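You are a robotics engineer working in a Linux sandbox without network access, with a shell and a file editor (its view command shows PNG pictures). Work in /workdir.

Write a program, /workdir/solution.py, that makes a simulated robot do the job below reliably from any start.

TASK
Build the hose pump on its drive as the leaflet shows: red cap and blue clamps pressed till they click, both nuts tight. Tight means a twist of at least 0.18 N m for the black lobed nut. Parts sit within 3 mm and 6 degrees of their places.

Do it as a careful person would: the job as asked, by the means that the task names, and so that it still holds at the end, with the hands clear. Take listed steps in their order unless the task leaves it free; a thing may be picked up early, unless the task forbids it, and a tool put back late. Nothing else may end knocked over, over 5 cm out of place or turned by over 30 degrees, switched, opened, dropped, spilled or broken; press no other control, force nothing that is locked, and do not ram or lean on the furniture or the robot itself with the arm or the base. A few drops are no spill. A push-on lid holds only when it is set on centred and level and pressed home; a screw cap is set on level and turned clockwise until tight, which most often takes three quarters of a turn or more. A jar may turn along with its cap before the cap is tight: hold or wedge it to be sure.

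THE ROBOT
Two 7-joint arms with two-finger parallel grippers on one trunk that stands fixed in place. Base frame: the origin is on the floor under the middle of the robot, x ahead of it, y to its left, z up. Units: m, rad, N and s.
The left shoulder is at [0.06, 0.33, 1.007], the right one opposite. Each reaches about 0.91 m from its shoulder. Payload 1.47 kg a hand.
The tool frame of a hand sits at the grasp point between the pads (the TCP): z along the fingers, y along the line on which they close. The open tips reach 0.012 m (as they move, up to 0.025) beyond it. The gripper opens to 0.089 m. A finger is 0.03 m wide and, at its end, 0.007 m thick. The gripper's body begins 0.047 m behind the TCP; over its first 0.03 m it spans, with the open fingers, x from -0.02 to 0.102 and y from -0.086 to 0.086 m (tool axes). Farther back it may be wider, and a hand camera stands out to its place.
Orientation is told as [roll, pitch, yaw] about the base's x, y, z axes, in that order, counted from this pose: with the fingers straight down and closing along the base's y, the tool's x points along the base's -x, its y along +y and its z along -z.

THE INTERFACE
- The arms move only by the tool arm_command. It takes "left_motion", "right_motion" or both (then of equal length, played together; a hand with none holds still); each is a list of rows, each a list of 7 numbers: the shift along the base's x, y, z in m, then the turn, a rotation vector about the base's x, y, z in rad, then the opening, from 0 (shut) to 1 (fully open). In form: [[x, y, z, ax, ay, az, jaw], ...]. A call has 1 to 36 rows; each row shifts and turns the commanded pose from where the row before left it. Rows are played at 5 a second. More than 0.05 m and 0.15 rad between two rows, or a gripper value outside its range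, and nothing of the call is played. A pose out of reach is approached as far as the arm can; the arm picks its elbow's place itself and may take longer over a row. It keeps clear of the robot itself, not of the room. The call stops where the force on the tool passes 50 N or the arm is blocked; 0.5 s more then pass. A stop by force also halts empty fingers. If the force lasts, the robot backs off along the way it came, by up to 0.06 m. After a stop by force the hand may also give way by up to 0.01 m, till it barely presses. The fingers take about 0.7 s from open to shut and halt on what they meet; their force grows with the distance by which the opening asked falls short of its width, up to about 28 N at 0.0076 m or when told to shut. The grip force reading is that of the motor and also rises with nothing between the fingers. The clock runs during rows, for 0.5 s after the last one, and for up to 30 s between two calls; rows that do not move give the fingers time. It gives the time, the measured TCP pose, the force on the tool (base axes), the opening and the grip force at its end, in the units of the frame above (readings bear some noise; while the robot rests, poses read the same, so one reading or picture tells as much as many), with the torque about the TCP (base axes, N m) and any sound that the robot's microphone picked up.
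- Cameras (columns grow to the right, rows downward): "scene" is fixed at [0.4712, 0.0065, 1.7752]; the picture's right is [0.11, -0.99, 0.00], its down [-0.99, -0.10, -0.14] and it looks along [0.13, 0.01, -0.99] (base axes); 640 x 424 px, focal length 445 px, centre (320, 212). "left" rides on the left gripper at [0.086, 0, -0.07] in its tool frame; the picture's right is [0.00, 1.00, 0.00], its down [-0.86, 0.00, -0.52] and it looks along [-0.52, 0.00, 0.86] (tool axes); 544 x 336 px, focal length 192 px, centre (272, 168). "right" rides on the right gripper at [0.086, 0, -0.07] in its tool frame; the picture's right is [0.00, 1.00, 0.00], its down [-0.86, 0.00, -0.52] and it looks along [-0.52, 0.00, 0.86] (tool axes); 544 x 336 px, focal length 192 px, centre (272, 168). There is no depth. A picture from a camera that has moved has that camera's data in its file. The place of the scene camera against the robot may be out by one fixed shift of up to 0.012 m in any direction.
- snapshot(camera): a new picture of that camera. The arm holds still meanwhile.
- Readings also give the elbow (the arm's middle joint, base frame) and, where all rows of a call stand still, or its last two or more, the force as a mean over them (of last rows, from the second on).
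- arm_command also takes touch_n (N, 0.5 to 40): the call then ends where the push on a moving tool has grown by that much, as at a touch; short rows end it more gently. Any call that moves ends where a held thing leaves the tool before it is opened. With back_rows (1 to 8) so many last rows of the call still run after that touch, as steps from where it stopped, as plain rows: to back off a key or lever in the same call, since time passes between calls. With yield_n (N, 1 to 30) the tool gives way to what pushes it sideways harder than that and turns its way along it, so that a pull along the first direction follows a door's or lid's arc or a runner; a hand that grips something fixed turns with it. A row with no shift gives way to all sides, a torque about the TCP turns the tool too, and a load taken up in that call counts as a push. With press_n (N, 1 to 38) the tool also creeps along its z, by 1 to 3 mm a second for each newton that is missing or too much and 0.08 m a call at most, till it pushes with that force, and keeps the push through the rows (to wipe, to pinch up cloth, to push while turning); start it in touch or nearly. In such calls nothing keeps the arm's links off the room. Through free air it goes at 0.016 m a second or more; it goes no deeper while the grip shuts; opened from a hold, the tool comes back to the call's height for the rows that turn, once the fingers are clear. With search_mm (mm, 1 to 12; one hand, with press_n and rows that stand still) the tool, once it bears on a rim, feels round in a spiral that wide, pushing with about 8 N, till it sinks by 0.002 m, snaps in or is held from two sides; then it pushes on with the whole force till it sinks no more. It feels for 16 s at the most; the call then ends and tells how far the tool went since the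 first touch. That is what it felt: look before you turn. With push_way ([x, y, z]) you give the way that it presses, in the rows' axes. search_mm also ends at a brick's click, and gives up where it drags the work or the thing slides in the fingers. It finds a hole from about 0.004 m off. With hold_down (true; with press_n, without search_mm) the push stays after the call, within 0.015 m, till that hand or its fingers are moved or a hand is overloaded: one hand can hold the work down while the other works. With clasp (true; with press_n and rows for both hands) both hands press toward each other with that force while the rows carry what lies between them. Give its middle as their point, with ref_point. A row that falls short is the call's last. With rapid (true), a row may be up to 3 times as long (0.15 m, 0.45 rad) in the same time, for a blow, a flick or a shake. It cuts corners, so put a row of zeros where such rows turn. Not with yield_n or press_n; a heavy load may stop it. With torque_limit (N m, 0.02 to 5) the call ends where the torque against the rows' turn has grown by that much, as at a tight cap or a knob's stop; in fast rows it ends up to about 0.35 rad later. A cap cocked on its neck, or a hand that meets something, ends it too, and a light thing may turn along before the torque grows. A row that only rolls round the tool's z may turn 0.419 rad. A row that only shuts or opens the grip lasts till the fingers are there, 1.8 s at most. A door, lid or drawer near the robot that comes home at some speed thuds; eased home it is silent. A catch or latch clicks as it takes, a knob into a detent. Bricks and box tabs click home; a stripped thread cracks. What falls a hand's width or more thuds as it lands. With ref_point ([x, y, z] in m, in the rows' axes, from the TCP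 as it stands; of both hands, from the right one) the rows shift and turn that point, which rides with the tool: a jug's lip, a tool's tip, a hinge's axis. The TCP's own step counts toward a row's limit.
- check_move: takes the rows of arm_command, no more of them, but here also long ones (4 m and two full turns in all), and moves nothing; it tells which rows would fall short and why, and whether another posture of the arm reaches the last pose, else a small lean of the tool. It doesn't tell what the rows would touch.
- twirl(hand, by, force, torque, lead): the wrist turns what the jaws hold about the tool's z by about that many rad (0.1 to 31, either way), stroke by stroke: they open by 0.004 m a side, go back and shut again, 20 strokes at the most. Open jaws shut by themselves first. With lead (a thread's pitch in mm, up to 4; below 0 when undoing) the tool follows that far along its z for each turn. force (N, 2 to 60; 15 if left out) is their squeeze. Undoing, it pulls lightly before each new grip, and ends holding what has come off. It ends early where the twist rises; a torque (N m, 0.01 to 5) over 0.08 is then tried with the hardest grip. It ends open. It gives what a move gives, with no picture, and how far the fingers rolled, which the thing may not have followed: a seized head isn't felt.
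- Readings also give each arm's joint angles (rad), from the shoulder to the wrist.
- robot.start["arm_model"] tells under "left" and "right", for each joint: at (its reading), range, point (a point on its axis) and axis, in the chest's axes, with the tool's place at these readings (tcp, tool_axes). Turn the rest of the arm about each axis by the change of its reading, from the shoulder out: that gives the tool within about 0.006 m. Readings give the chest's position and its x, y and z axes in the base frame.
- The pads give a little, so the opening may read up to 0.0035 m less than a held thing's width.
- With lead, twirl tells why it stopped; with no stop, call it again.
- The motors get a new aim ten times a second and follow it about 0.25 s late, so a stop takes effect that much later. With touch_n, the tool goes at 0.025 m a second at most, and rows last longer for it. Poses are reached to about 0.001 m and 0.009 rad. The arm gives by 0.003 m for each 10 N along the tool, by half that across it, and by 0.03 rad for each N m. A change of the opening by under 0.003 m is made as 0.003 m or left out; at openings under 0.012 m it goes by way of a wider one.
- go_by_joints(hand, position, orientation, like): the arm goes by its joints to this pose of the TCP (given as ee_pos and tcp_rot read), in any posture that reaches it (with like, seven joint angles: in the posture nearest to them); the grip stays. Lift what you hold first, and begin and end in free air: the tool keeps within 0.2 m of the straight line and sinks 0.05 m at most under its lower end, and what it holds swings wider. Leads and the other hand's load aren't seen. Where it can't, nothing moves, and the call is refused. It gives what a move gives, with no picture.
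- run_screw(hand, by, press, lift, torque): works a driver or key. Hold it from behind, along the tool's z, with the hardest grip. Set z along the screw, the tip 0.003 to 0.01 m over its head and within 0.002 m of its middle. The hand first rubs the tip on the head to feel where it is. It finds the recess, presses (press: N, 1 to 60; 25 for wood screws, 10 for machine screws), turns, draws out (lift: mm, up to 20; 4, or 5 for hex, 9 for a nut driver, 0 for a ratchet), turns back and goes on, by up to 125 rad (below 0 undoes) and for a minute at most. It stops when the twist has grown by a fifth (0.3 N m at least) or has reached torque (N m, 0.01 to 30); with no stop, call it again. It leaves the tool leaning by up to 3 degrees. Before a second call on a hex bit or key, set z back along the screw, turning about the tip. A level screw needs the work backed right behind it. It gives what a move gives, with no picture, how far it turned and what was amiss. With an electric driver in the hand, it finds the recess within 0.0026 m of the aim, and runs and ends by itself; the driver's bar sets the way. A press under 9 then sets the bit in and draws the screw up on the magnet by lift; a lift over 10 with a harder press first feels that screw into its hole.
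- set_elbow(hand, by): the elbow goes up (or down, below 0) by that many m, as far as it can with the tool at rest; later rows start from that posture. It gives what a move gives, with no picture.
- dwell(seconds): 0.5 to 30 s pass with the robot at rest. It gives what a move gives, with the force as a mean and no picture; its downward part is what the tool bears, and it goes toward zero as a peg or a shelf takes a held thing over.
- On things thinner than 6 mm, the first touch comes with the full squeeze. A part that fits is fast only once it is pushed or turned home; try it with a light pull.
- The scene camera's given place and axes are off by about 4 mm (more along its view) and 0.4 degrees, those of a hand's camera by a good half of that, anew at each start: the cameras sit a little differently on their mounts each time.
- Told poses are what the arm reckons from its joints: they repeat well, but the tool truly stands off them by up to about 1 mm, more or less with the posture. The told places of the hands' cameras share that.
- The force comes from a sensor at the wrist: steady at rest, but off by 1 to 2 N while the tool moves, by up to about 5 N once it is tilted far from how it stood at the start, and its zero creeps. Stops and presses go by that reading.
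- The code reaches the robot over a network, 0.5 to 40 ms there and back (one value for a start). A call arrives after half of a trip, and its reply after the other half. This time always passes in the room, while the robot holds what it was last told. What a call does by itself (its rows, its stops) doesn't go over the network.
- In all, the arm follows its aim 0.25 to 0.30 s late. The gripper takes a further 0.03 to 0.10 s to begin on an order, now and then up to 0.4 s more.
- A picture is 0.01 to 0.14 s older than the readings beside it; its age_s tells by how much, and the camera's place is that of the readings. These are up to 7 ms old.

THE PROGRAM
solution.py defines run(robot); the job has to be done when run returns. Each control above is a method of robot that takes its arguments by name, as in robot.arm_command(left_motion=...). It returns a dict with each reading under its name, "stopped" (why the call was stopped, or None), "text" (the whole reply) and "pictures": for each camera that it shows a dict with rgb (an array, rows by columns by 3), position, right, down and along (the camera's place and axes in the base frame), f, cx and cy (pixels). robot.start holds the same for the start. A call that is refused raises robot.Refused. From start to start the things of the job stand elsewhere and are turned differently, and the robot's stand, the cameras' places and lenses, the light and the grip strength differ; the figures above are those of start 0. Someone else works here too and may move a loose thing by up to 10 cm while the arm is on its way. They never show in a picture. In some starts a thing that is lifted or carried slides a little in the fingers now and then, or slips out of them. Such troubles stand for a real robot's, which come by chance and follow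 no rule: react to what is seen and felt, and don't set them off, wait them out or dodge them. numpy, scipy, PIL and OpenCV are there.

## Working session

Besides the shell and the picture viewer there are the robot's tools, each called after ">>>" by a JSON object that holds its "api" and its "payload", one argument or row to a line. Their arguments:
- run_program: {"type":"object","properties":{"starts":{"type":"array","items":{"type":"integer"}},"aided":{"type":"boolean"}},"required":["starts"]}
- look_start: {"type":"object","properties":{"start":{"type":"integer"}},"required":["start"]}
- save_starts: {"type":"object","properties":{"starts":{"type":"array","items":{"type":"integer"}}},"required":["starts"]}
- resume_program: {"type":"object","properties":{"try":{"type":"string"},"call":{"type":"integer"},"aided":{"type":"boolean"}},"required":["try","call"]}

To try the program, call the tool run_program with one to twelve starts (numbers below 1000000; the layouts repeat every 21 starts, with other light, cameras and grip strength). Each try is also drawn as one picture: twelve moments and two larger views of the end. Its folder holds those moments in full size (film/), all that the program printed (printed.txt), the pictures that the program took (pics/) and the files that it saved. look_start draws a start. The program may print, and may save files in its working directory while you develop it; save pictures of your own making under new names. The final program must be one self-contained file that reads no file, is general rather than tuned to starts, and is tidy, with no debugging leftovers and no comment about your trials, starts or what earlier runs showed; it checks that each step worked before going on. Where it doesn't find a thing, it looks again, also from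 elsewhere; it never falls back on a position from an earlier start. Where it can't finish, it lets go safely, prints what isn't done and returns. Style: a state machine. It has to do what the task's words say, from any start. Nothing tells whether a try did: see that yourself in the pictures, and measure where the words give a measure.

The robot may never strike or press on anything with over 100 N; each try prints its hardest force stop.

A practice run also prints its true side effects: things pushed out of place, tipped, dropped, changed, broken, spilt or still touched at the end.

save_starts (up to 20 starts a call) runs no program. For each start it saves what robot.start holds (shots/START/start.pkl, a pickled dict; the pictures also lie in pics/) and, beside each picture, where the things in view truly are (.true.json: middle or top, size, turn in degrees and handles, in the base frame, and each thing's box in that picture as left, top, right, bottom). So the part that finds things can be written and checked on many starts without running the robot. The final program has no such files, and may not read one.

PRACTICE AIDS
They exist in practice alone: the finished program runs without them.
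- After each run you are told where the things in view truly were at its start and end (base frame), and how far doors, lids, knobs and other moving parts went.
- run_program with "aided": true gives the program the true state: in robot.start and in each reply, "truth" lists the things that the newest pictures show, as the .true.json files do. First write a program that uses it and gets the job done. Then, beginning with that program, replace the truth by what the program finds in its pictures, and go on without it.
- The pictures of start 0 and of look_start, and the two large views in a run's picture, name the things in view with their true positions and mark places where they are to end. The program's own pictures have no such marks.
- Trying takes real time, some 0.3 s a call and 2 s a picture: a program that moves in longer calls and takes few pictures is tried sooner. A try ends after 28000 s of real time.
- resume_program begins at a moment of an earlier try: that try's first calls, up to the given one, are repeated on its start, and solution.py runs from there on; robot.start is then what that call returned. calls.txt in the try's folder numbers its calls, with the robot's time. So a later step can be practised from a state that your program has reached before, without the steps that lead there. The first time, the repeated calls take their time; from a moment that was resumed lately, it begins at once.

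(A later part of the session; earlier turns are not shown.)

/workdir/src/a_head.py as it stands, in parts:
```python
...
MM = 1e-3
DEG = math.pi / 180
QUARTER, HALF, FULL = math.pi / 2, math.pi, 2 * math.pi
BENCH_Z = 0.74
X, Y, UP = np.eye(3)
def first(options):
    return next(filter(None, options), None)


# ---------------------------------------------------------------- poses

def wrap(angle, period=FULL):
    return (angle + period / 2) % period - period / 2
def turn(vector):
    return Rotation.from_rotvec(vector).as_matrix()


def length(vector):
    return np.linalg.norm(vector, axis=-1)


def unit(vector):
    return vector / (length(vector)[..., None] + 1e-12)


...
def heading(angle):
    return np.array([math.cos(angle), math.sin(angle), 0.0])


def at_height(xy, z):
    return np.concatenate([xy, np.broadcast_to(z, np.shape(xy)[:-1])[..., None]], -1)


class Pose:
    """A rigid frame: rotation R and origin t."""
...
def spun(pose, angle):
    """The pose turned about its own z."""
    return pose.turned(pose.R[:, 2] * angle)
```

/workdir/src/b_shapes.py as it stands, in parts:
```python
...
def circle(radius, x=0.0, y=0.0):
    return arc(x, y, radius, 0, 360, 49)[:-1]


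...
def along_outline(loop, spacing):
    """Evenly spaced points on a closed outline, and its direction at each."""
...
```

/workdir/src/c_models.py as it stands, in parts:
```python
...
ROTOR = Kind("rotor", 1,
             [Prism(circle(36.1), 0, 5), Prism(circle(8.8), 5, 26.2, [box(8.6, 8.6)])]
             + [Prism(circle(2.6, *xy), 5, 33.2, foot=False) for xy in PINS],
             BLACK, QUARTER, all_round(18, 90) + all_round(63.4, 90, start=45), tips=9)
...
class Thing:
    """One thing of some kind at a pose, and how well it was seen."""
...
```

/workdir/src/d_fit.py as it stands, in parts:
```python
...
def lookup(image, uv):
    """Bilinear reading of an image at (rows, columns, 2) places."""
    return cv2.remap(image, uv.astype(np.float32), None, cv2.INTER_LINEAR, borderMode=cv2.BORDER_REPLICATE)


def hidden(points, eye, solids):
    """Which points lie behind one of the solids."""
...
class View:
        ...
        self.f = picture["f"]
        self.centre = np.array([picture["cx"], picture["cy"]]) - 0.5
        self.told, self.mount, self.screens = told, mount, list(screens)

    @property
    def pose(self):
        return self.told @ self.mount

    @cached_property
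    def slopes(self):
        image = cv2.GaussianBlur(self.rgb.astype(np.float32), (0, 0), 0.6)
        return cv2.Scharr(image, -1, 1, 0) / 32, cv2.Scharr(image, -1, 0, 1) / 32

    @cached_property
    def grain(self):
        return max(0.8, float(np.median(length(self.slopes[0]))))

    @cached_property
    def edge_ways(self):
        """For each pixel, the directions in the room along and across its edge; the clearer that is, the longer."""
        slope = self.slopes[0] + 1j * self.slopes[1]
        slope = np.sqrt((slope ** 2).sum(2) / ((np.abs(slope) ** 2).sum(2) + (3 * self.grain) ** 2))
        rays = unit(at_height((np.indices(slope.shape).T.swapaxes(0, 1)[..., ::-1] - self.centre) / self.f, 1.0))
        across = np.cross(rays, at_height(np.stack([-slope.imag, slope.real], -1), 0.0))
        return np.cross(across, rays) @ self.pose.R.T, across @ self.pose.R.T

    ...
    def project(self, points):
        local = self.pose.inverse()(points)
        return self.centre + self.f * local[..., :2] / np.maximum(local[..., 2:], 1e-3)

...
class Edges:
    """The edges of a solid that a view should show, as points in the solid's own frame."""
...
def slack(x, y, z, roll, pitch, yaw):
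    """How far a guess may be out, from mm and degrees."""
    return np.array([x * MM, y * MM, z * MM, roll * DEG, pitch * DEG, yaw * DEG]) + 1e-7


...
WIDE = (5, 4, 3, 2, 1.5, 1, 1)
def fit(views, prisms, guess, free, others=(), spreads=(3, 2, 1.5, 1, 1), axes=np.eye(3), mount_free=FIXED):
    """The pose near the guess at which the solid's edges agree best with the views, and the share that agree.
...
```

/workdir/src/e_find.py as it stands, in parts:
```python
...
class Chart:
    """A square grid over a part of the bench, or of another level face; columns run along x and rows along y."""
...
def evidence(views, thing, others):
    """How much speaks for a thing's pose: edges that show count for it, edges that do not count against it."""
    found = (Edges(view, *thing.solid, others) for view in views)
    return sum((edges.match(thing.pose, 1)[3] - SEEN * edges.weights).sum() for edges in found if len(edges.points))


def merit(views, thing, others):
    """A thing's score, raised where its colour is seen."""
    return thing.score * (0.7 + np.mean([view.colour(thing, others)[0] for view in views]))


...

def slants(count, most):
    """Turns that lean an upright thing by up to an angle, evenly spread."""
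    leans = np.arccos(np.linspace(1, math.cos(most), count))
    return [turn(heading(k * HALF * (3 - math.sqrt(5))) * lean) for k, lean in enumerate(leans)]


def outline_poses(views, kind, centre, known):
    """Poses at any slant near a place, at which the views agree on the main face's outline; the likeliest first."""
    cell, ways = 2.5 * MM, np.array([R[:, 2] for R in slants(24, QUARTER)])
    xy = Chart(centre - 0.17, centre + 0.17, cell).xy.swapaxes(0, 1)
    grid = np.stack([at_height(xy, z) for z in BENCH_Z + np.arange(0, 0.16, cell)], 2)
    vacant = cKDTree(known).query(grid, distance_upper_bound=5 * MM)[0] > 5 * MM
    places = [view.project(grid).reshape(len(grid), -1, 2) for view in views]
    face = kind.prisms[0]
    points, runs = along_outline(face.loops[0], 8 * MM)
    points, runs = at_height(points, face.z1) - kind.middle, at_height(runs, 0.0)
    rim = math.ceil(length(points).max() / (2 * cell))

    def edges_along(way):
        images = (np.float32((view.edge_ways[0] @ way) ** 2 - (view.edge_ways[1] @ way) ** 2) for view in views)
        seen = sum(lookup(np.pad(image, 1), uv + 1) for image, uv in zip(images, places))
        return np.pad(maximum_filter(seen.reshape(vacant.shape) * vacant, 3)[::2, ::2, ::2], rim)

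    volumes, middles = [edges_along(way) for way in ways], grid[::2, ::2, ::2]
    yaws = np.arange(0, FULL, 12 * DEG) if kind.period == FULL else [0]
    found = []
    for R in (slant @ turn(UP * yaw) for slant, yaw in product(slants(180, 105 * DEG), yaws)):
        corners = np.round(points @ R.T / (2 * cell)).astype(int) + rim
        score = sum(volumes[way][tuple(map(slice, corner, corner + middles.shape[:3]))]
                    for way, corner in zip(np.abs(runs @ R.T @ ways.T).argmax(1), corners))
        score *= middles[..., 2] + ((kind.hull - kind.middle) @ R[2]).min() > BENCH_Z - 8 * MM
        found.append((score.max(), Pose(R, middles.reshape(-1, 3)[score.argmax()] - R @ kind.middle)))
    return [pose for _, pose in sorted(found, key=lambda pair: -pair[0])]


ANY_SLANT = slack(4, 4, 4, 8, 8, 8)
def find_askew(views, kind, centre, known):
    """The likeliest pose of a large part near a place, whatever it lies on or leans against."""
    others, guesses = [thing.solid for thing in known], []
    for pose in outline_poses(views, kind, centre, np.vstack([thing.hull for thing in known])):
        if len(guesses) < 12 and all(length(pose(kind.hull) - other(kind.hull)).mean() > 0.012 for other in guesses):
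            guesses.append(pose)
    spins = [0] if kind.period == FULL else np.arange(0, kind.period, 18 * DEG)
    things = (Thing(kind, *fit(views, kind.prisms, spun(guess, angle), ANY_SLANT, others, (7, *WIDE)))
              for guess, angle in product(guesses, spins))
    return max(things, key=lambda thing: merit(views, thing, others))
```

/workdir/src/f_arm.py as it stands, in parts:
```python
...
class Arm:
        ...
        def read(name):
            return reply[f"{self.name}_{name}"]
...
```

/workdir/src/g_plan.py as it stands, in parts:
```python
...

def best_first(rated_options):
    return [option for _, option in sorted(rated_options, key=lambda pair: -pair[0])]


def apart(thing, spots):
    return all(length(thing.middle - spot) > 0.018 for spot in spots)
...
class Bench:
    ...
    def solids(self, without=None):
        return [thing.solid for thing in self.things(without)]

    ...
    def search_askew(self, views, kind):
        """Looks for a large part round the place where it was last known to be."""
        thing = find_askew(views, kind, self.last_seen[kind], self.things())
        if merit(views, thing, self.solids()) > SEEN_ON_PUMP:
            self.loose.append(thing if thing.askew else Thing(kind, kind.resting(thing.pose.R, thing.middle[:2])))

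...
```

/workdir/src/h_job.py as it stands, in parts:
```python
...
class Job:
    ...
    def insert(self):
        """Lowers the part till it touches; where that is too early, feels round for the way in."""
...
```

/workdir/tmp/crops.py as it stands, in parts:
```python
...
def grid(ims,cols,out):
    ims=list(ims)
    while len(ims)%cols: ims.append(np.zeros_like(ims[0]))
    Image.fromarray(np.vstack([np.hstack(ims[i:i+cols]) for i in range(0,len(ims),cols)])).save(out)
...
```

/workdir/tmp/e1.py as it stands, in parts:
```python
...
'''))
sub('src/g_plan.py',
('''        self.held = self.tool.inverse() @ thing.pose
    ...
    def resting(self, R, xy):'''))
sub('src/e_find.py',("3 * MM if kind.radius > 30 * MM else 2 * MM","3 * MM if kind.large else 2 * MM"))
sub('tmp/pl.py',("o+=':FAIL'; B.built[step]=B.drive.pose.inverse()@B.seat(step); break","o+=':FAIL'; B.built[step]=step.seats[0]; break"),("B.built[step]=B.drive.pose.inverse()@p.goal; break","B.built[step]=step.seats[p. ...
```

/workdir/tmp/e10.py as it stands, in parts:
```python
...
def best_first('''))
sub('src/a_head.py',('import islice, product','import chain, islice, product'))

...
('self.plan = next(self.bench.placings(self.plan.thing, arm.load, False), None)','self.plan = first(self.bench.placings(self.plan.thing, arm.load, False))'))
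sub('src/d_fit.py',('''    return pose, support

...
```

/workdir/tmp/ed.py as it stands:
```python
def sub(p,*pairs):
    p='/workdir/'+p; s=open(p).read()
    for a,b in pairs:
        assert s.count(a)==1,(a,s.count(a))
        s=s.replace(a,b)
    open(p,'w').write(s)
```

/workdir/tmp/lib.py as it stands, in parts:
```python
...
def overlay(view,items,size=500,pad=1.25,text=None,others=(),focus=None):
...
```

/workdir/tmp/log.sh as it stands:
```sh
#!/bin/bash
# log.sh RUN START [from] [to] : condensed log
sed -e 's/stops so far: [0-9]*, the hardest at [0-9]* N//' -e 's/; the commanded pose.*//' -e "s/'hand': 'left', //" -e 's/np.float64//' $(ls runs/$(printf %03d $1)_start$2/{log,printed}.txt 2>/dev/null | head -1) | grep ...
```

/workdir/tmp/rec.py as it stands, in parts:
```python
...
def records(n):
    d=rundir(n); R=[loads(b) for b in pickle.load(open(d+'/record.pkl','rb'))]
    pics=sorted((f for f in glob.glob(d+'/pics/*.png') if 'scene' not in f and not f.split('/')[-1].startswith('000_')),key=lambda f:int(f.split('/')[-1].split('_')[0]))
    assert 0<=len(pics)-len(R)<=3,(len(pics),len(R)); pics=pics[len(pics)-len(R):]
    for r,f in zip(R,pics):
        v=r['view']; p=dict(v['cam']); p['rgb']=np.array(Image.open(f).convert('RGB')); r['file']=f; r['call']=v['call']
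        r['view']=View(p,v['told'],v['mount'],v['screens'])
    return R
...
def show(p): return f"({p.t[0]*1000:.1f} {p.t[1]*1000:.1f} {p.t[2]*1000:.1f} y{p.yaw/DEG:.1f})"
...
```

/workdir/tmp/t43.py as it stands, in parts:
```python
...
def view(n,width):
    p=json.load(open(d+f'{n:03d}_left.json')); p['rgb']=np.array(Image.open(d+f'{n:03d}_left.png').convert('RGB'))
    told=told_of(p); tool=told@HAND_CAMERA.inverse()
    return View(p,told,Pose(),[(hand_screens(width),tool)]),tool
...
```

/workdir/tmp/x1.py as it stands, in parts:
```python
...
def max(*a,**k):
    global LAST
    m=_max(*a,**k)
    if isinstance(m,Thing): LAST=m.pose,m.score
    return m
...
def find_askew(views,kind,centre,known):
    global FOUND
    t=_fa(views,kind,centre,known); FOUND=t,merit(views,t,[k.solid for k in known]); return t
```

```bash
cd /workdir; cp tmp/final_043.py solution.py; bash tmp/log.sh 44 254 | head -50; echo; bash tmp/log.sh 45 248 | grep -v "observe missing" | head -50
```

```text
#0 call 1 t=103 survey 
#1 call 3 t=108 measure_drive 
      mount [[ 0.44  0.96 -1.28] [0.22 0.05 0.03]]
      drive (643.6 176.0 740.0 y87.3) 0.78 moved [[-0.03  1.51 -0.  ] [ 0.   -0.   -0.37]] TRUE[ 0.5  0.1 -0.2] tilt 0
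#2 call 9 t=125 retrace 
      askew rotor TAKEN [593. 349. 772.] lean 32 merit 1.08 9s TRUE[-5.2 -3.7  2. ] tilt 33
#3 call 15 t=134 take_stock 
      observe new cover(864.6 -137.2 740.0 y-49.3)0.57 new track(696.0 372.4 740.0 y-179.6)0.82 new plate(533.7 379.8 740.0 y29.3)0.85 new clamp(500.0 -134.3 740.0 y134.0)0.70 new clamp(454.5 66.2 740
#4 call 15 t=134 search 
#6 call 15 t=134 approach rotor (600.4 353.4 758.1 y-15.9) left tilt 30 twist -149 -> (599.9 510.0 740.0 y-165.0)
      refine (600.5 353.0 759.2 y-16.2) 0.68 TRUE[-5.  -3.4  1.1] tilt 33
#7 call 20 t=164 grasp 
   [22] 168s l 11 {'touch_n': 6} p=[585.4 344.9 789. ] F=[0.  0.  0.2] Tz=0.01 w=78.8 
      noted [ 0.45  0.07 -0.41] [ 0.36 -0.31 -0.1 ] elbow short 5 [-0.44  0.44  0.41  2.08 -0.22  0.6  -2.46]
#8 call 24 t=170 set_down 
      RELIEF 10
      hold  [-0.29  0.05  0.16] [ 0.04  0.02 -0.09] TRUE[ 0.3 -0.2 -0.4] tilt 0
   [29] 185s l 16 {'touch_n': 3} p=[599.4 508.5 774.1] F=[-0.2 -0.3  0.2] Tz=-0.01 w=64.1 TOUCH 15
#10 call 31 t=188 approach rotor (600.7 510.1 740.0 y-165.0) left tilt 0 twist -3 -> seat
      refine (600.6 510.4 740.0 y-165.5) 0.73 TRUE[ 0.4 -0.4 -0.6] tilt 0
#11 call 35 t=196 grasp 
   [37] 201s l 11 {'touch_n': 6} p=[600.7 510.4 772.6] F=[-0.2  0.3  0.3] Tz=0.01 w=33.7 
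      noted [ 0.1  -0.07 -0.48] [-0.09  0.25  0.26] elbow short 6 
#12 call 39 t=202 align 
      hold  [-0.04  0.08  0.37] [ 0.2  -0.62 -0.27] TRUE[-0.2  0.7  0.4] tilt 0
   [45] 213s l 1 {'touch_n': 6} p=[643.4 176.6 892.4] F=[-0.1  0.2 -0.7] Tz=0.00 w=18.0 
      hold  [ 0.17 -0.01 -0.05] [-0.01 -0.1  -0.05] TRUE[0.3 0.6 0. ] tilt 0
      hold  [-0.01  0.01  0.03] [ 0.04 -0.04  0.08] TRUE[ 0.2 -0.2 -0.4] tilt 0
#13 call 50 t=217 insert 
   [51] 223s l 30 {'touch_n': 5} p=[643.3 176.  833.6] F=[-1.3  0.5  3.7] Tz=0.01 w=18.0 
      off seat [[ 0.03 -0.32 -0.14] [ 0.12 -0.17  0.15]]
      seated True [[ 0.28 -0.24  0.34] [ 0.23  0.34 -0.08]] 0.55 height -0.1 TRUE[ 0.4 -0.1 -0.6] tilt 0
#14 call 53 t=225 leave 

#0 call 1 t=160 survey 
#1 call 4 t=167 measure_drive 
      mount [[1.56 1.99 2.37] [-0.08  0.04 -0.26]]
      drive (667.1 222.2 740.0 y163.6) 0.71 moved [[ -3.16 -23.52   0.  ] [-0.   -0.    0.38]] TRUE[ 0.4  0.5 -0.3] tilt 0
#2 call 10 t=182 retrace 
      askew rotor TAKEN [628. 271. 775.] lean 8 merit 0.59 4s TRUE[-44.8  51.7   5.6] tilt 63
#3 call 16 t=191 take_stock 
      observe new cover(787.0 -166.5 740.0 y90.8)0.40 new track(780.1 449.0 740.0 y-126.2)0.56 new clamp(658.4 -73.3 740.0 y-95.4)0.69 new clamp(615.5 85.4 740.0 y146.2)0.66 new roller(489.8 -205.5 74
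#4 call 16 t=191 search 
      observe lost clamp(658.4 -73.3 740.0 y-95.4) lost clamp(615.5 85.4 740.0 y146.2) lost roller(640.4 24.6 740.0 y1.1) lost roller(562.4 172.8 740.0 y1.1) lost nut(459.8 89.1 740.0 y62.8) new clamp
      observe lost roller(453.0 -70.1 740.0 y0.4) new roller(452.8 -85.3 740.0 y1.3)0.71 moved cover[[ -1.7  -14.52   0.  ] [-0.   -0.    2.95]] missing ['plate']
      observe new plate(588.0 465.5 740.0 y29.6)0.71 missing []
Setback: no way is found to fetch the rotor.
#6 call 28 t=220 recover 
      truth black pump rotor [0.583, 0.325, 0.78] 63
#7 call 29 t=251 survey 
#8 call 32 t=257 measure_drive 
      drive (667.0 222.4 740.0 y163.6) 0.73 moved [[  0.79 -15.38   0.  ] [ 0.   -0.   -0.12]] TRUE[ 0.4  0.3 -0.2] tilt 0
#9 call 36 t=266 retrace 
      askew rotor NONE [632. 270. 769.] lean 30 merit 0.52 5s TRUE[-45.9  53.2  14.2] tilt 63
#10 call 42 t=274 take_stock 
      observe moved cover[[ 3.82 13.26  0.  ] [0.   0.   2.09]] moved roller[[-8.57 -0.04 -0.  ] [ 0.  -0.   0.2]] moved clamp[[-9.88 -0.7  -0.  ] [ 0.   -0.    1.29]] moved roller[[ 0.87 13.62  0.  ]
#11 call 42 t=274 search 
      observe lost cover(789.1 -167.7 740.0 y95.8) lost roller(638.5 22.0 740.0 y3.8) lost roller(559.8 167.4 740.0 y1.4) new roller(637.7 7.8 740.0 y1.4)0.81 new roller(561.2 153.4 740.0 y-0.1)0.71 m
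      observe new cover(785.9 -181.8 740.0 y93.8)0.59 missing ['rotor']
      observe lost cap(811.2 90.5 740.0 y1.5) lost nut(587.8 -163.3 740.0 y19.2) new cap(807.4 75.3 740.0 y1.7)0.52 new nut(582.5 -173.9 740.0 y68.1)0.56 missing ['rotor']
      observe lost roller(446.0 -78.8 740.0 y1.9) new roller(450.9 -84.9 740.0 y1.5)0.80 missing ['rotor']
Setback: no way is found to fetch the rotor.
#13 call 68 t=328 recover 
      truth black pump rotor [0.583, 0.325, 0.78] 63
#14 call 69 t=330 survey 
#15 call 72 t=337 measure_drive 
      drive (667.0 222.0 740.0 y163.6) 0.73 moved [[  0.66 -16.     0.  ] [ 0.   -0.   -0.22]] TRUE[ 0.4  0.7 -0.2] tilt 0
#16 call 76 t=347 retrace 
      askew rotor NONE [584. 325. 783.] lean 14 merit 0.29 5s TRUE[-2.5  2.6 -2.7] tilt 63
#17 call 82 t=355 take_stock 
      observe lost cap(807.1 72.7 740.0 y2.7) new cap(811.2 90.4 740.0 y1.1)0.64 moved nut[[ 0.06 13.09  0.  ] [ 0.   -0.    3.75]] moved roller[[ 3.57 13.3   0.  ] [-0.    0.    1.28]] moved roller[[
#18 call 82 t=355 search 
      observe lost nut(459.5 88.3 740.0 y61.5) lost roller(639.2 23.1 740.0 y5.3) lost roller(560.7 169.4 740.0 y3.3) new roller(637.9 8.1 740.0 y1.6)0.80 new roller(561.4 153.4 740.0 y-1.0)0.67 new n
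      observe moved cover[[-0.83 -8.66  0.  ] [-0.   -0.   -1.21]] moved roller[[ 7.13 -3.82 -0.  ] [-0.    0.    0.24]] missing ['rotor']
      observe lost nut(587.7 -164.7 740.0 y72.5) lost cap(811.2 90.4 740.0 y1.1) new cap(807.3 75.1 740.0 y1.5)0.49 new nut(582.6 -174.0 740.0 y8.6)0.59 moved roller[[-0.68 -8.76 -0.  ] [0. 0. 0.]] mi
      observe lost roller(464.2 -88.2 740.0 y3.7) new roller(450.9 -85.3 740.0 y2.9)0.79 missing ['rotor']
Setback: no way is found to fetch the rotor.
#20 call 108 t=408 recover 
      truth black pump rotor [0.583, 0.325, 0.78] 63
#21 call 109 t=410 survey 
#22 call 112 t=418 measure_drive 
      drive (667.1 222.3 740.0 y163.6) 0.74 moved [[  0.77 -15.67   0.  ] [ 0.   -0.   -0.12]] TRUE[ 0.3  0.4 -0.2] tilt 0
#23 call 116 t=427 retrace 
      askew rotor NONE [636. 275. 805.] lean 7 merit 0.21 5s TRUE[-52.   50.6 -24.5] tilt 63
```

```bash
cd /workdir && cat > tmp/t53.py <<'E'
exec(open('/workdir/tmp/rec.py').read())
R=records((45,248))
idx=[i for i,r in enumerate(R) if r['state']=='retrace']
print(idx,[R[i]['call'] for i in idx])
ims=[]
for i in idx[:9]:
    r=R[i]; im=r['view'].rgb.copy(); c=r['view'].project(np.array([.583,.325,.78])); cv2.circle(im,tuple(int(x) for x in c),3,(0,255,0),-1); ims.append(im); print(show(r['tool']))
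grid(ims,3)
E
python tmp/t53.py
```

```text
[3, 4, 5, 14, 15, 16, 31, 32, 33, 48, 49, 50] [12, 14, 16, 38, 40, 42, 78, 80, 82, 118, 120, 122]
(631.8 271.3 914.5 y-95.4)
(631.4 271.4 914.4 y84.3)
(631.4 271.3 914.4 y-5.7)
(625.9 290.6 915.2 y-93.9)
(626.3 290.9 915.8 y85.9)
(625.8 291.1 914.7 y-4.0)
(608.7 265.8 915.4 y-96.5)
(609.2 265.8 915.2 y83.5)
(608.8 265.8 915.2 y-6.6)
```

View /workdir/tmp/v.png

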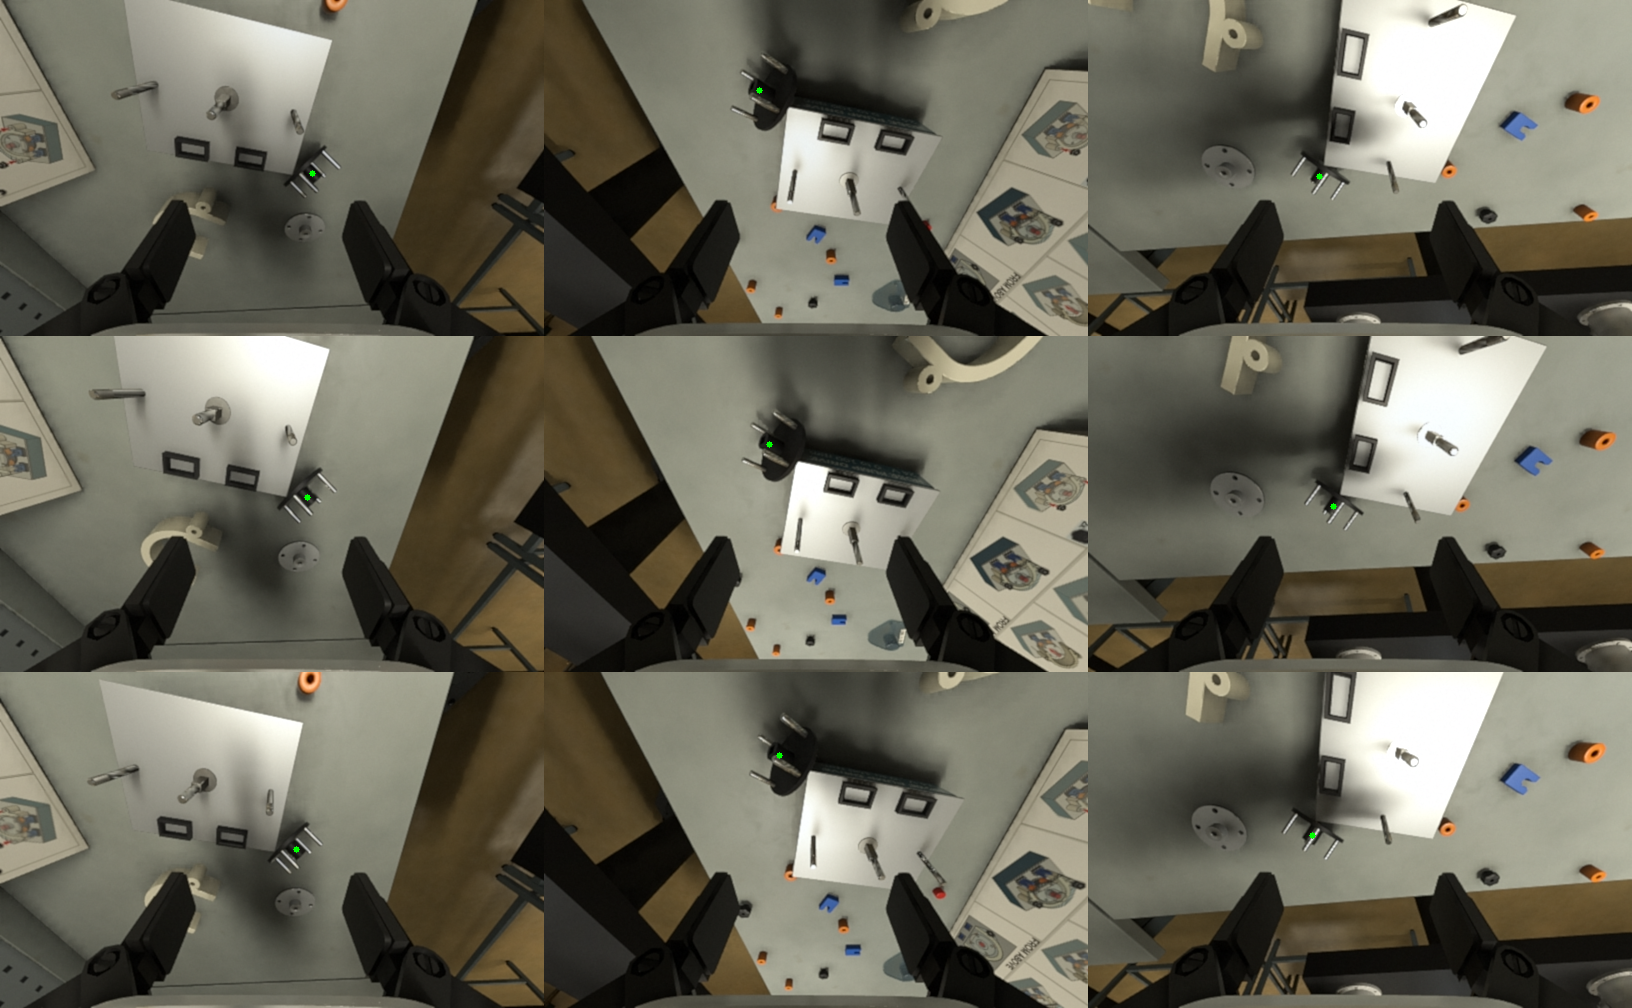

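```bash
cd /workdir && python - <<'E'
import sys; sys.path.insert(0,'tmp')
from ed import sub
sub('src/e_find.py',
("def outline_poses(views, kind, centre, known):","def outline_poses(views, kind, centre, others):"),
('''    vacant = cKDTree(known).query(grid, distance_upper_bound=5 * MM)[0] > 5 * MM
''','''    vacant = ~maximum_filter(hidden(grid.reshape(-1, 3), at_height(centre, 100.0), others).reshape(grid.shape[:3]), 3)
'''),
("outline_poses(views, kind, centre, np.vstack([thing.hull for thing in known]))","outline_poses(views, kind, centre, others)"))
E
cat > tmp/t54.py <<'E'
exec(open('/workdir/tmp/rec.py').read())
R=records((45,248))
idx=[i for i,r in enumerate(R) if r['state']=='retrace']
true=np.array([.583,.325,.78])
ims=[]
for g in range(0,12,3):
    rs=[R[i] for i in idx[g:g+3]]; views=[r['view'] for r in rs]; known=rs[0]['things']; others=[t.solid for t in known]; kind=ROTOR
    t0=time.time(); P=outline_poses(views,kind,rs[0]['tool'].t[:2],others); print('hough',round(time.time()-t0,1))
    guesses=[]
    for n,pose in enumerate(P):
        if len(guesses) < 12 and all(length(pose(kind.hull) - other(kind.hull)).mean() > 0.012 for other in guesses):
            guesses.append(pose)
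            ths=[Thing(kind,*fit(views,kind.prisms,spun(pose,a),ANY_SLANT,others,(7,*WIDE))) for a in np.arange(0,kind.period,18*DEG)]
            t=max(ths,key=lambda t:evidence(views,t,others)); h=t.hull
            print(n,np.round((pose(kind.middle)-true)*1000),round(pose.lean/DEG),'->',np.round(((h.min(0)+h.max(0))/2-true)*1000),round(t.lean/DEG),f'score {t.score:.2f} merit {merit(views,t,others):.2f} ev {evidence(views,t,others):.0f}')
E
python tmp/t54.py
```

```text
hough 4.6
0 [ 54. -54.  35.] 0 -> [ 52. -57.  36.] 8 score 0.16 merit 0.12 ev -122
2 [ 49. -64.  40.] 15 -> [ 50. -62.  37.] 15 score 0.15 merit 0.12 ev -127
3 [ 54. -39. 105.] 30 -> [ 53. -38. 101.] 32 score 0.11 merit 0.12 ev -224
4 [ 54. -54.  50.] 12 -> [ 51. -55.  46.] 9 score 0.15 merit 0.13 ev -142
5 [ 59. -49.  55.] 26 -> [ 55. -50.  47.] 33 score 0.16 merit 0.13 ev -139
10 [ 44. -44.  80.] 47 -> [ 48. -48.  74.] 47 score 0.11 merit 0.10 ev -213
12 [ 54. -44.  45.] 28 -> [ 51. -47.  41.] 34 score 0.14 merit 0.12 ev -142
16 [ 59. -49.  75.] 41 -> [ 58. -49.  72.] 44 score 0.12 merit 0.12 ev -194
17 [ 54. -49. 115.] 19 -> [ 52. -46. 112.] 21 score 0.10 merit 0.10 ev -249
20 [ 59. -34.  55.] 57 -> [ 57. -35.  49.] 58 score 0.24 merit 0.24 ev -100
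21 [49.  1. 55.] 45 -> [49.  2. 49.] 46 score 0.13 merit 0.19 ev -159
23 [ 74. -39. 100.] 34 -> [ 75. -41.  95.] 34 score 0.12 merit 0.14 ev -215
hough 7.2
0 [ 53. -44.  35.] 0 -> [ 53. -46.  28.] 3 score 0.15 merit 0.19 ev -102
1 [ 48. -39.  50.] 28 -> [ 48. -41.  44.] 36 score 0.15 merit 0.13 ev -138
3 [ 48. -54.  40.] 10 -> [ 51. -56.  35.] 12 score 0.16 merit 0.12 ev -124
6 [ 58. -64.  70.] 26 -> [ 53. -67.  65.] 26 score 0.13 merit 0.10 ev -171
10 [ 53. -29. 105.] 36 -> [ 53. -33. 102.] 32 score 0.14 merit 0.14 ev -208
11 [ 58. -44.  50.] 17 -> [ 53. -47.  46.] 25 score 0.15 merit 0.13 ev -133
12 [ 58. -29.  35.] 38 -> [ 54. -34.  24.] 42 score 0.15 merit 0.11 ev -125
13 [ 58. -24.  60.] 24 -> [ 61. -29.  58.] 21 score 0.13 merit 0.13 ev -166
14 [ 58. -34.  45.] 32 -> [ 52. -40.  37.] 34 score 0.16 merit 0.14 ev -128
15 [48. 11. 45.] 27 -> [41. 14. 39.] 30 score 0.13 merit 0.19 ev -139
16 [ 58. -69.  60.] 30 -> [ 54. -71.  58.] 34 score 0.11 merit 0.08 ev -182
17 [ 58. -54.  55.] 23 -> [ 50. -54.  51.] 19 score 0.13 merit 0.11 ev -151
hough 6.9
0 [ 46. -44.  50.] 28 -> [ 45. -50.  47.] 26 score 0.14 merit 0.13 ev -150
2 [ 56. -24.  40.] 20 -> [ 55. -27.  35.] 17 score 0.13 merit 0.16 ev -147
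3 [ 46. -49. 110.] 23 -> [ 45. -48. 109.] 28 score 0.11 merit 0.12 ev -239
4 [ 51. -34.  55.] 18 -> [ 53. -36.  53.] 21 score 0.14 merit 0.16 ev -161
5 [-4.  1. 25.] 29 -> [-1.  2. 21.] 28 score 0.14 merit 0.17 ev -130
6 [ 51. -54.  50.] 12 -> [ 50. -54.  45.] 8 score 0.14 merit 0.13 ev -141
8 [ 51. -49.  80.] 57 -> [ 49. -50.  79.] 57 score 0.15 merit 0.15 ev -178
14 [ 41. -44.  55.] 27 -> [ 44. -45.  49.] 36 score 0.15 merit 0.16 ev -152
15 [ 21. -54.  80.] 36 -> [ 15. -56.  73.] 44 score 0.12 merit 0.10 ev -187
17 [ 56. -44.  70.] 15 -> [ 57. -41.  70.] 14 score 0.11 merit 0.13 ev -182
18 [ 41. -39. 105.] 26 -> [ 36. -41. 104.] 26 score 0.11 merit 0.12 ev -230
19 [ 51. -34.  45.] 38 -> [ 47. -36.  43.] 43 score 0.16 merit 0.16 ev -141
hough 7.2
0 [ 54. -51.  50.] 20 -> [ 52. -51.  46.] 25 score 0.16 merit 0.14 ev -133
3 [ 54. -66.  40.] 0 -> [ 52. -64.  39.] 4 score 0.16 merit 0.13 ev -130
4 [ 49. -51.  95.] 36 -> [ 47. -53.  89.] 39 score 0.12 merit 0.11 ev -206
5 [ 59. -56. 110.] 27 -> [ 54. -52. 109.] 25 score 0.11 merit 0.11 ev -232
6 [ 59. -71.  60.] 23 -> [ 53. -70.  59.] 23 score 0.13 merit 0.11 ev -155
14 [ 44. -56.  70.] 47 -> [ 49. -60.  68.] 51 score 0.13 merit 0.12 ev -181
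15 [ 44. -56.  85.] 31 -> [ 47. -60.  81.] 32 score 0.12 merit 0.12 ev -203
18 [ 54. -46. 105.] 30 -> [ 49. -46. 101.] 27 score 0.11 merit 0.11 ev -220
19 [ 64. -71.  65.] 49 -> [ 63. -75.  62.] 42 score 0.15 merit 0.11 ev -159
22 [ 59. -61.  70.] 53 -> [ 59. -66.  64.] 52 score 0.12 merit 0.09 ev -181
23 [109. -96.  55.] 24 -> [114. -99.  48.] 25 score 0.13 merit 0.10 ev -148
24 [ 64. -51.  60.] 41 -> [ 59. -52.  51.] 41 score 0.14 merit 0.12 ev -155
```

```bash
cd /workdir && cat > tmp/t55.py <<'E'
exec(open('/workdir/tmp/rec.py').read())
R=records((45,248))
idx=[i for i,r in enumerate(R) if r['state']=='retrace']
true=np.array([.583,.325,.78])
rs=[R[i] for i in idx[3:6]]; views=[r['view'] for r in rs]; known=rs[0]['things']; others=[t.solid for t in known]; kind=ROTOR
best=[]
for az in np.arange(100,180,15):
    for yaw in range(0,90,18):
        Rm=turn(heading((az+90)*DEG)*63*DEG)@turn(UP*yaw*DEG)
        t=Thing(kind,*fit(views,kind.prisms,Pose(Rm,true-Rm@kind.middle-UP*.004),ANY_SLANT,others,(10,7,*WIDE))); best.append((evidence(views,t,others),t))
e,t=max(best,key=lambda p:p[0]); print(e,t.score,merit(views,t,others),t.middle,t.lean/DEG,t.up)
pickle.dump((t.pose.R,t.pose.t),open('/workdir/tmp/true248.pkl','wb'))
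def unexplained(view, others):
    known = np.zeros(view.rgb.shape[:2], np.uint8)
    for prisms, pose in others:
        known[tuple(np.round(view.project(pose(Edges(view, prisms, pose, others).points))).astype(int).T[::-1])] = 1
    return cv2.dilate(known, np.ones((5, 5), np.uint8)) == 0
ims=[overlay(v,[t.solid],size=336,others=others) for v in views]
ims2=[]
for v in views:
    s=(v.edge_ways[0]**2).sum(2)*unexplained(v,others); ims2.append(np.uint8(np.repeat(s[...,None],3,2).clip(0,1)*255))
grid([np.hstack([a,b]) for a,b in zip(ims,ims2)],1)
E
python tmp/t55.py
```

```text
102.49658566485111 0.5605220345000468 0.937674566857065 [0.5834 0.3252 0.7788] 63.14289479558496 [-0.6383  0.6233  0.4518]
```

View /workdir/tmp/v.png

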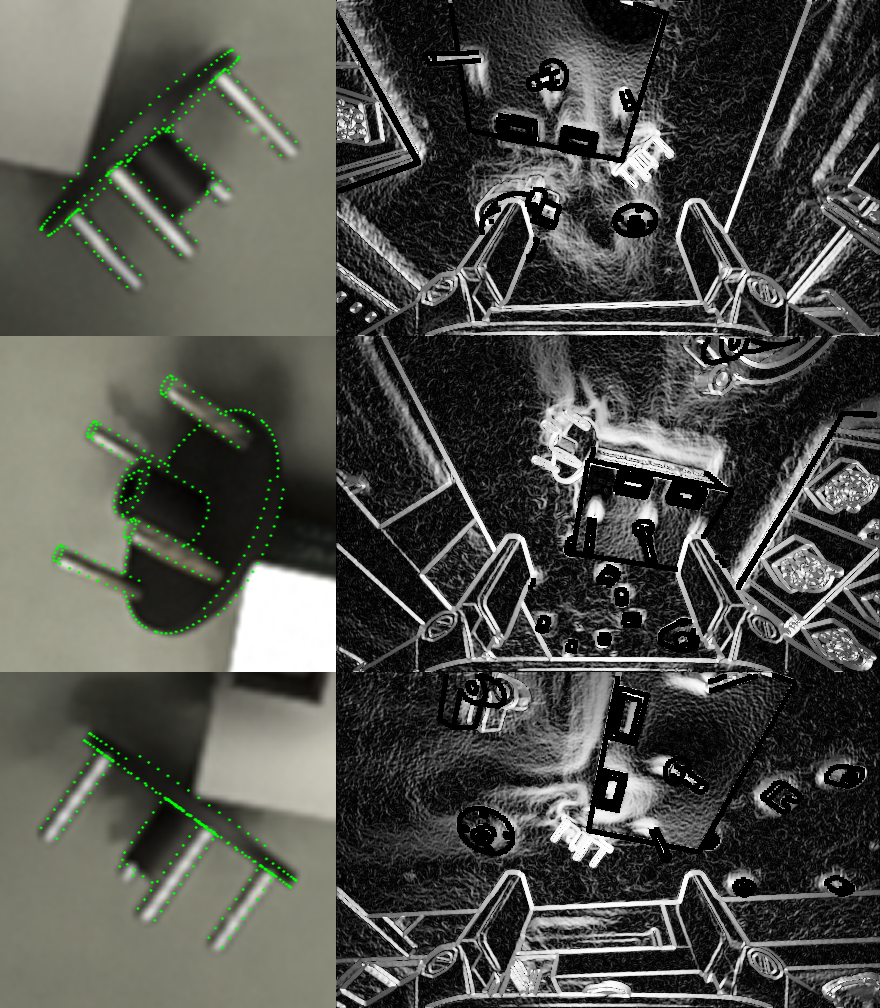

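```bash
cd /workdir && python - <<'E'
import sys,re; sys.path.insert(0,'tmp')
from ed import sub
s=open('src/d_fit.py').read()
a=s.index('    @cached_property\n    def edge_ways'); b=s.index('    @cached_property\n    def tints')
open('src/d_fit.py','w').write(s[:a]+s[b:])
s=open('src/e_find.py').read()
s=s[:s.index('def slants(')]+'''# ---------------------------------------------------------------- finding a large part at any slant

ANY_SLANT = slack(4, 4, 4, 8, 8, 8)


def slants(count, most):
    """Turns that lean an upright thing by up to an angle, evenly spread."""
    leans = np.arccos(np.linspace(1, math.cos(most), count))
    return [turn(heading(k * HALF * (3 - math.sqrt(5))) * lean) for k, lean in enumerate(leans)]


def stray_edges(view, others):
    """For each pixel on a sharp edge that no known solid explains, the directions in the room along and across it."""
    doubled = ((view.slopes[0] + 1j * view.slopes[1]) ** 2).sum(2)
    slope, angle = np.float32(np.sqrt(np.abs(doubled))), np.angle(doubled) / 2
    sharp = np.maximum(slope - cv2.GaussianBlur(slope, (0, 0), 2.5) - 0.5 * view.grain, 0)
    rays = unit(at_height((np.dstack(np.indices(slope.shape)[::-1]) - view.centre) / view.f, 1.0))
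    known = hidden(view.pose(0.2 * rays.reshape(-1, 3)), view.pose.t, view.screens).reshape(slope.shape)
    for prisms, pose in others:
        u, v = np.round(view.project(pose(Edges(view, prisms, pose, others).points))).astype(int).T
        known[v, u] = True
    clear = np.sqrt(sharp / (sharp + 2 * view.grain)) * ~maximum_filter(known, 5)
    across = unit(np.cross(rays, np.dstack([-np.sin(angle), np.cos(angle), 0 * angle]))) * clear[..., None]
    return np.cross(across, rays) @ view.pose.R.T, across @ view.pose.R.T


def outline_poses(views, kind, centre, others):
    """Poses near a place at which the views agree on the main face's outline; the likeliest first."""
    cell, ways = 5 * MM, np.array([R[:, 2] for R in slants(24, QUARTER)])
    xy = Chart(centre - 0.17, centre + 0.17, cell / 2).xy.swapaxes(0, 1)
    grid = np.stack([at_height(xy, z) for z in BENCH_Z + np.arange(0, 0.16, cell / 2)], 2)
    middles = grid[::2, ::2, ::2]
    covered = hidden(middles.reshape(-1, 3), at_height(centre, 100.0), others).reshape(middles.shape[:3])
    edges = [(*stray_edges(view, others), view.project(grid).reshape(len(grid), -1, 2)) for view in views]
    points, runs = along_outline(kind.prisms[0].loops[0], 8 * MM)
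    points, runs = at_height(points, kind.prisms[0].z1) - kind.middle, at_height(runs, 0.0)
    rim = math.ceil(length(points).max() / cell)

    def edges_along(way):
        seen = sum(lookup(np.float32((along @ way) ** 2 - (across @ way) ** 2), uv) for along, across, uv in edges)
        return np.pad(maximum_filter(seen.reshape(grid.shape[:3]), 3)[::2, ::2, ::2] * ~covered, rim)

    volumes, found = [edges_along(way) for way in ways], []
    for slant, yaw in product(slants(180, 105 * DEG), np.arange(0, FULL, 12 * DEG) if kind.period == FULL else [0]):
        R = slant @ turn(UP * yaw)
        score = sum(volumes[way][tuple(map(slice, corner, corner + covered.shape))] for way, corner in
                    zip(np.abs(runs @ R.T @ ways.T).argmax(1), np.round(points @ R.T / cell).astype(int) + rim))
        score *= middles[..., 2] + ((kind.hull - kind.middle) @ R[2]).min() > BENCH_Z - 8 * MM
        found.append((score.max(), Pose(R, middles.reshape(-1, 3)[score.argmax()] - R @ kind.middle)))
    return best_first(found)


def find_askew(views, kind, centre, others):
    """The likeliest pose of a large part near a place, whatever it lies on or leans against."""
    guesses = []
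    for pose in outline_poses(views, kind, centre, others):
        if len(guesses) < 12 and all(length(pose(kind.hull) - other(kind.hull)).mean() > 0.012 for other in guesses):
            guesses.append(pose)
    spins = [0] if kind.period == FULL else np.arange(0, kind.period, 18 * DEG)
    things = (Thing(kind, *fit(views, kind.prisms, spun(guess, angle), ANY_SLANT, others, (7, *WIDE)))
              for guess, angle in product(guesses, spins))
    return max(things, key=lambda thing: evidence(views, thing, others))


'''
open('src/e_find.py','w').write(s)
sub('src/e_find.py',("    clear = np.sqrt(sharp / (sharp + 2 * view.grain)) * ~maximum_filter(known, 5)\n","    clear = np.sqrt(sharp / (sharp + 2 * view.grain)) * ~maximum_filter(known, 5, mode=\"constant\", cval=1)\n"))
sub('src/g_plan.py',('''def best_first(rated_options):
    return [option for _, option in sorted(rated_options, key=lambda pair: -pair[0])]


''',''),("find_askew(views, kind, self.last_seen[kind], self.things())","find_askew(views, kind, self.last_seen[kind], self.solids())"))
sub('src/a_head.py',('''    return next(filter(None, options), None)
''','''    return next(filter(None, options), None)


def best_first(rated_options):
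    return [option for _, option in sorted(rated_options, key=lambda pair: -pair[0])]
'''))
E
sed -i 's/merit(views,t,\[k.solid for k in known\])/merit(views,t,known)/' tmp/x1.py tmp/x5.py
sed -i 's/< 12 and/< 6 and/' tmp/t54.py; python tmp/t54.py
```

```text
hough 3.3
0 [14. 16.  5.] 68 -> [13. 15. -2.] 74 score 0.20 merit 0.26 ev -85
2 [-1.  1. -5.] 103 -> [ 2.  4. -4.] 103 score 0.30 merit 0.37 ev -26
3 [-1.  1. -5.] 20 -> [ 2. -5. -5.] 20 score 0.23 merit 0.32 ev -71
4 [-71. -14.  85.] 53 -> [-72. -10.  80.] 51 score 0.33 merit 0.23 ev -27
5 [ 4.  1. -5.] 44 -> [-0. -4. -6.] 32 score 0.20 merit 0.25 ev -73
6 [ 4. -9. 20.] 32 -> [ 4. -6. 14.] 35 score 0.18 merit 0.21 ev -98
hough 3.9
0 [ -2.   6. -10.] 103 -> [ 4.  2. -3.] 105 score 0.35 merit 0.45 ev -8
1 [ 3. -4. 10.] 12 -> [ 2. -3.  2.] 2 score 0.19 merit 0.24 ev -90
2 [13. 21.  0.] 68 -> [10. 16. -3.] 70 score 0.21 merit 0.25 ev -97
3 [ 3.  1. -5.] 26 -> [ 1. -8. -6.] 27 score 0.20 merit 0.26 ev -75
4 [ 8.  1. 15.] 30 -> [ 6. -3.  7.] 26 score 0.19 merit 0.24 ev -86
5 [-112.  -14.   40.] 53 -> [-112.  -14.   37.] 51 score 0.34 merit 0.31 ev -20
hough 3.9
0 [ -4. -14.  10.] 84 -> [ -1. -15.  10.] 80 score 0.26 merit 0.33 ev -59
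1 [-19. -14.  -5.] 103 -> [-13. -16.   1.] 101 score 0.20 merit 0.23 ev -70
2 [16. 21.  5.] 74 -> [11. 16.  1.] 77 score 0.18 merit 0.24 ev -100
3 [-4. -4.  0.] 62 -> [ 4. -2. -3.] 63 score 0.56 merit 0.92 ev 100
4 [11. -9.  5.] 34 -> [ 6. -6.  0.] 30 score 0.23 merit 0.31 ev -60
5 [ 6. -4. 15.] 12 -> [ 5. -4.  6.] 11 score 0.19 merit 0.25 ev -80
hough 3.9
0 [-6. 14.  0.] 44 -> [-6. 14. -2.] 50 score 0.16 merit 0.16 ev -109
1 [-1. -1. 10.] 27 -> [-6.  5. -0.] 22 score 0.18 merit 0.20 ev -88
3 [-66. -41.  90.] 53 -> [-67. -46.  86.] 52 score 0.13 merit 0.10 ev -134
4 [-6.  9. -5.] 20 -> [-4.  0. -9.] 21 score 0.23 merit 0.30 ev -72
5 [ 9. -6. 10.] 47 -> [ 3. -3. -0.] 47 score 0.22 merit 0.26 ev -66
7 [-1. -1.  5.] 62 -> [ 4. -2. -1.] 62 score 0.54 merit 0.91 ev 78
```

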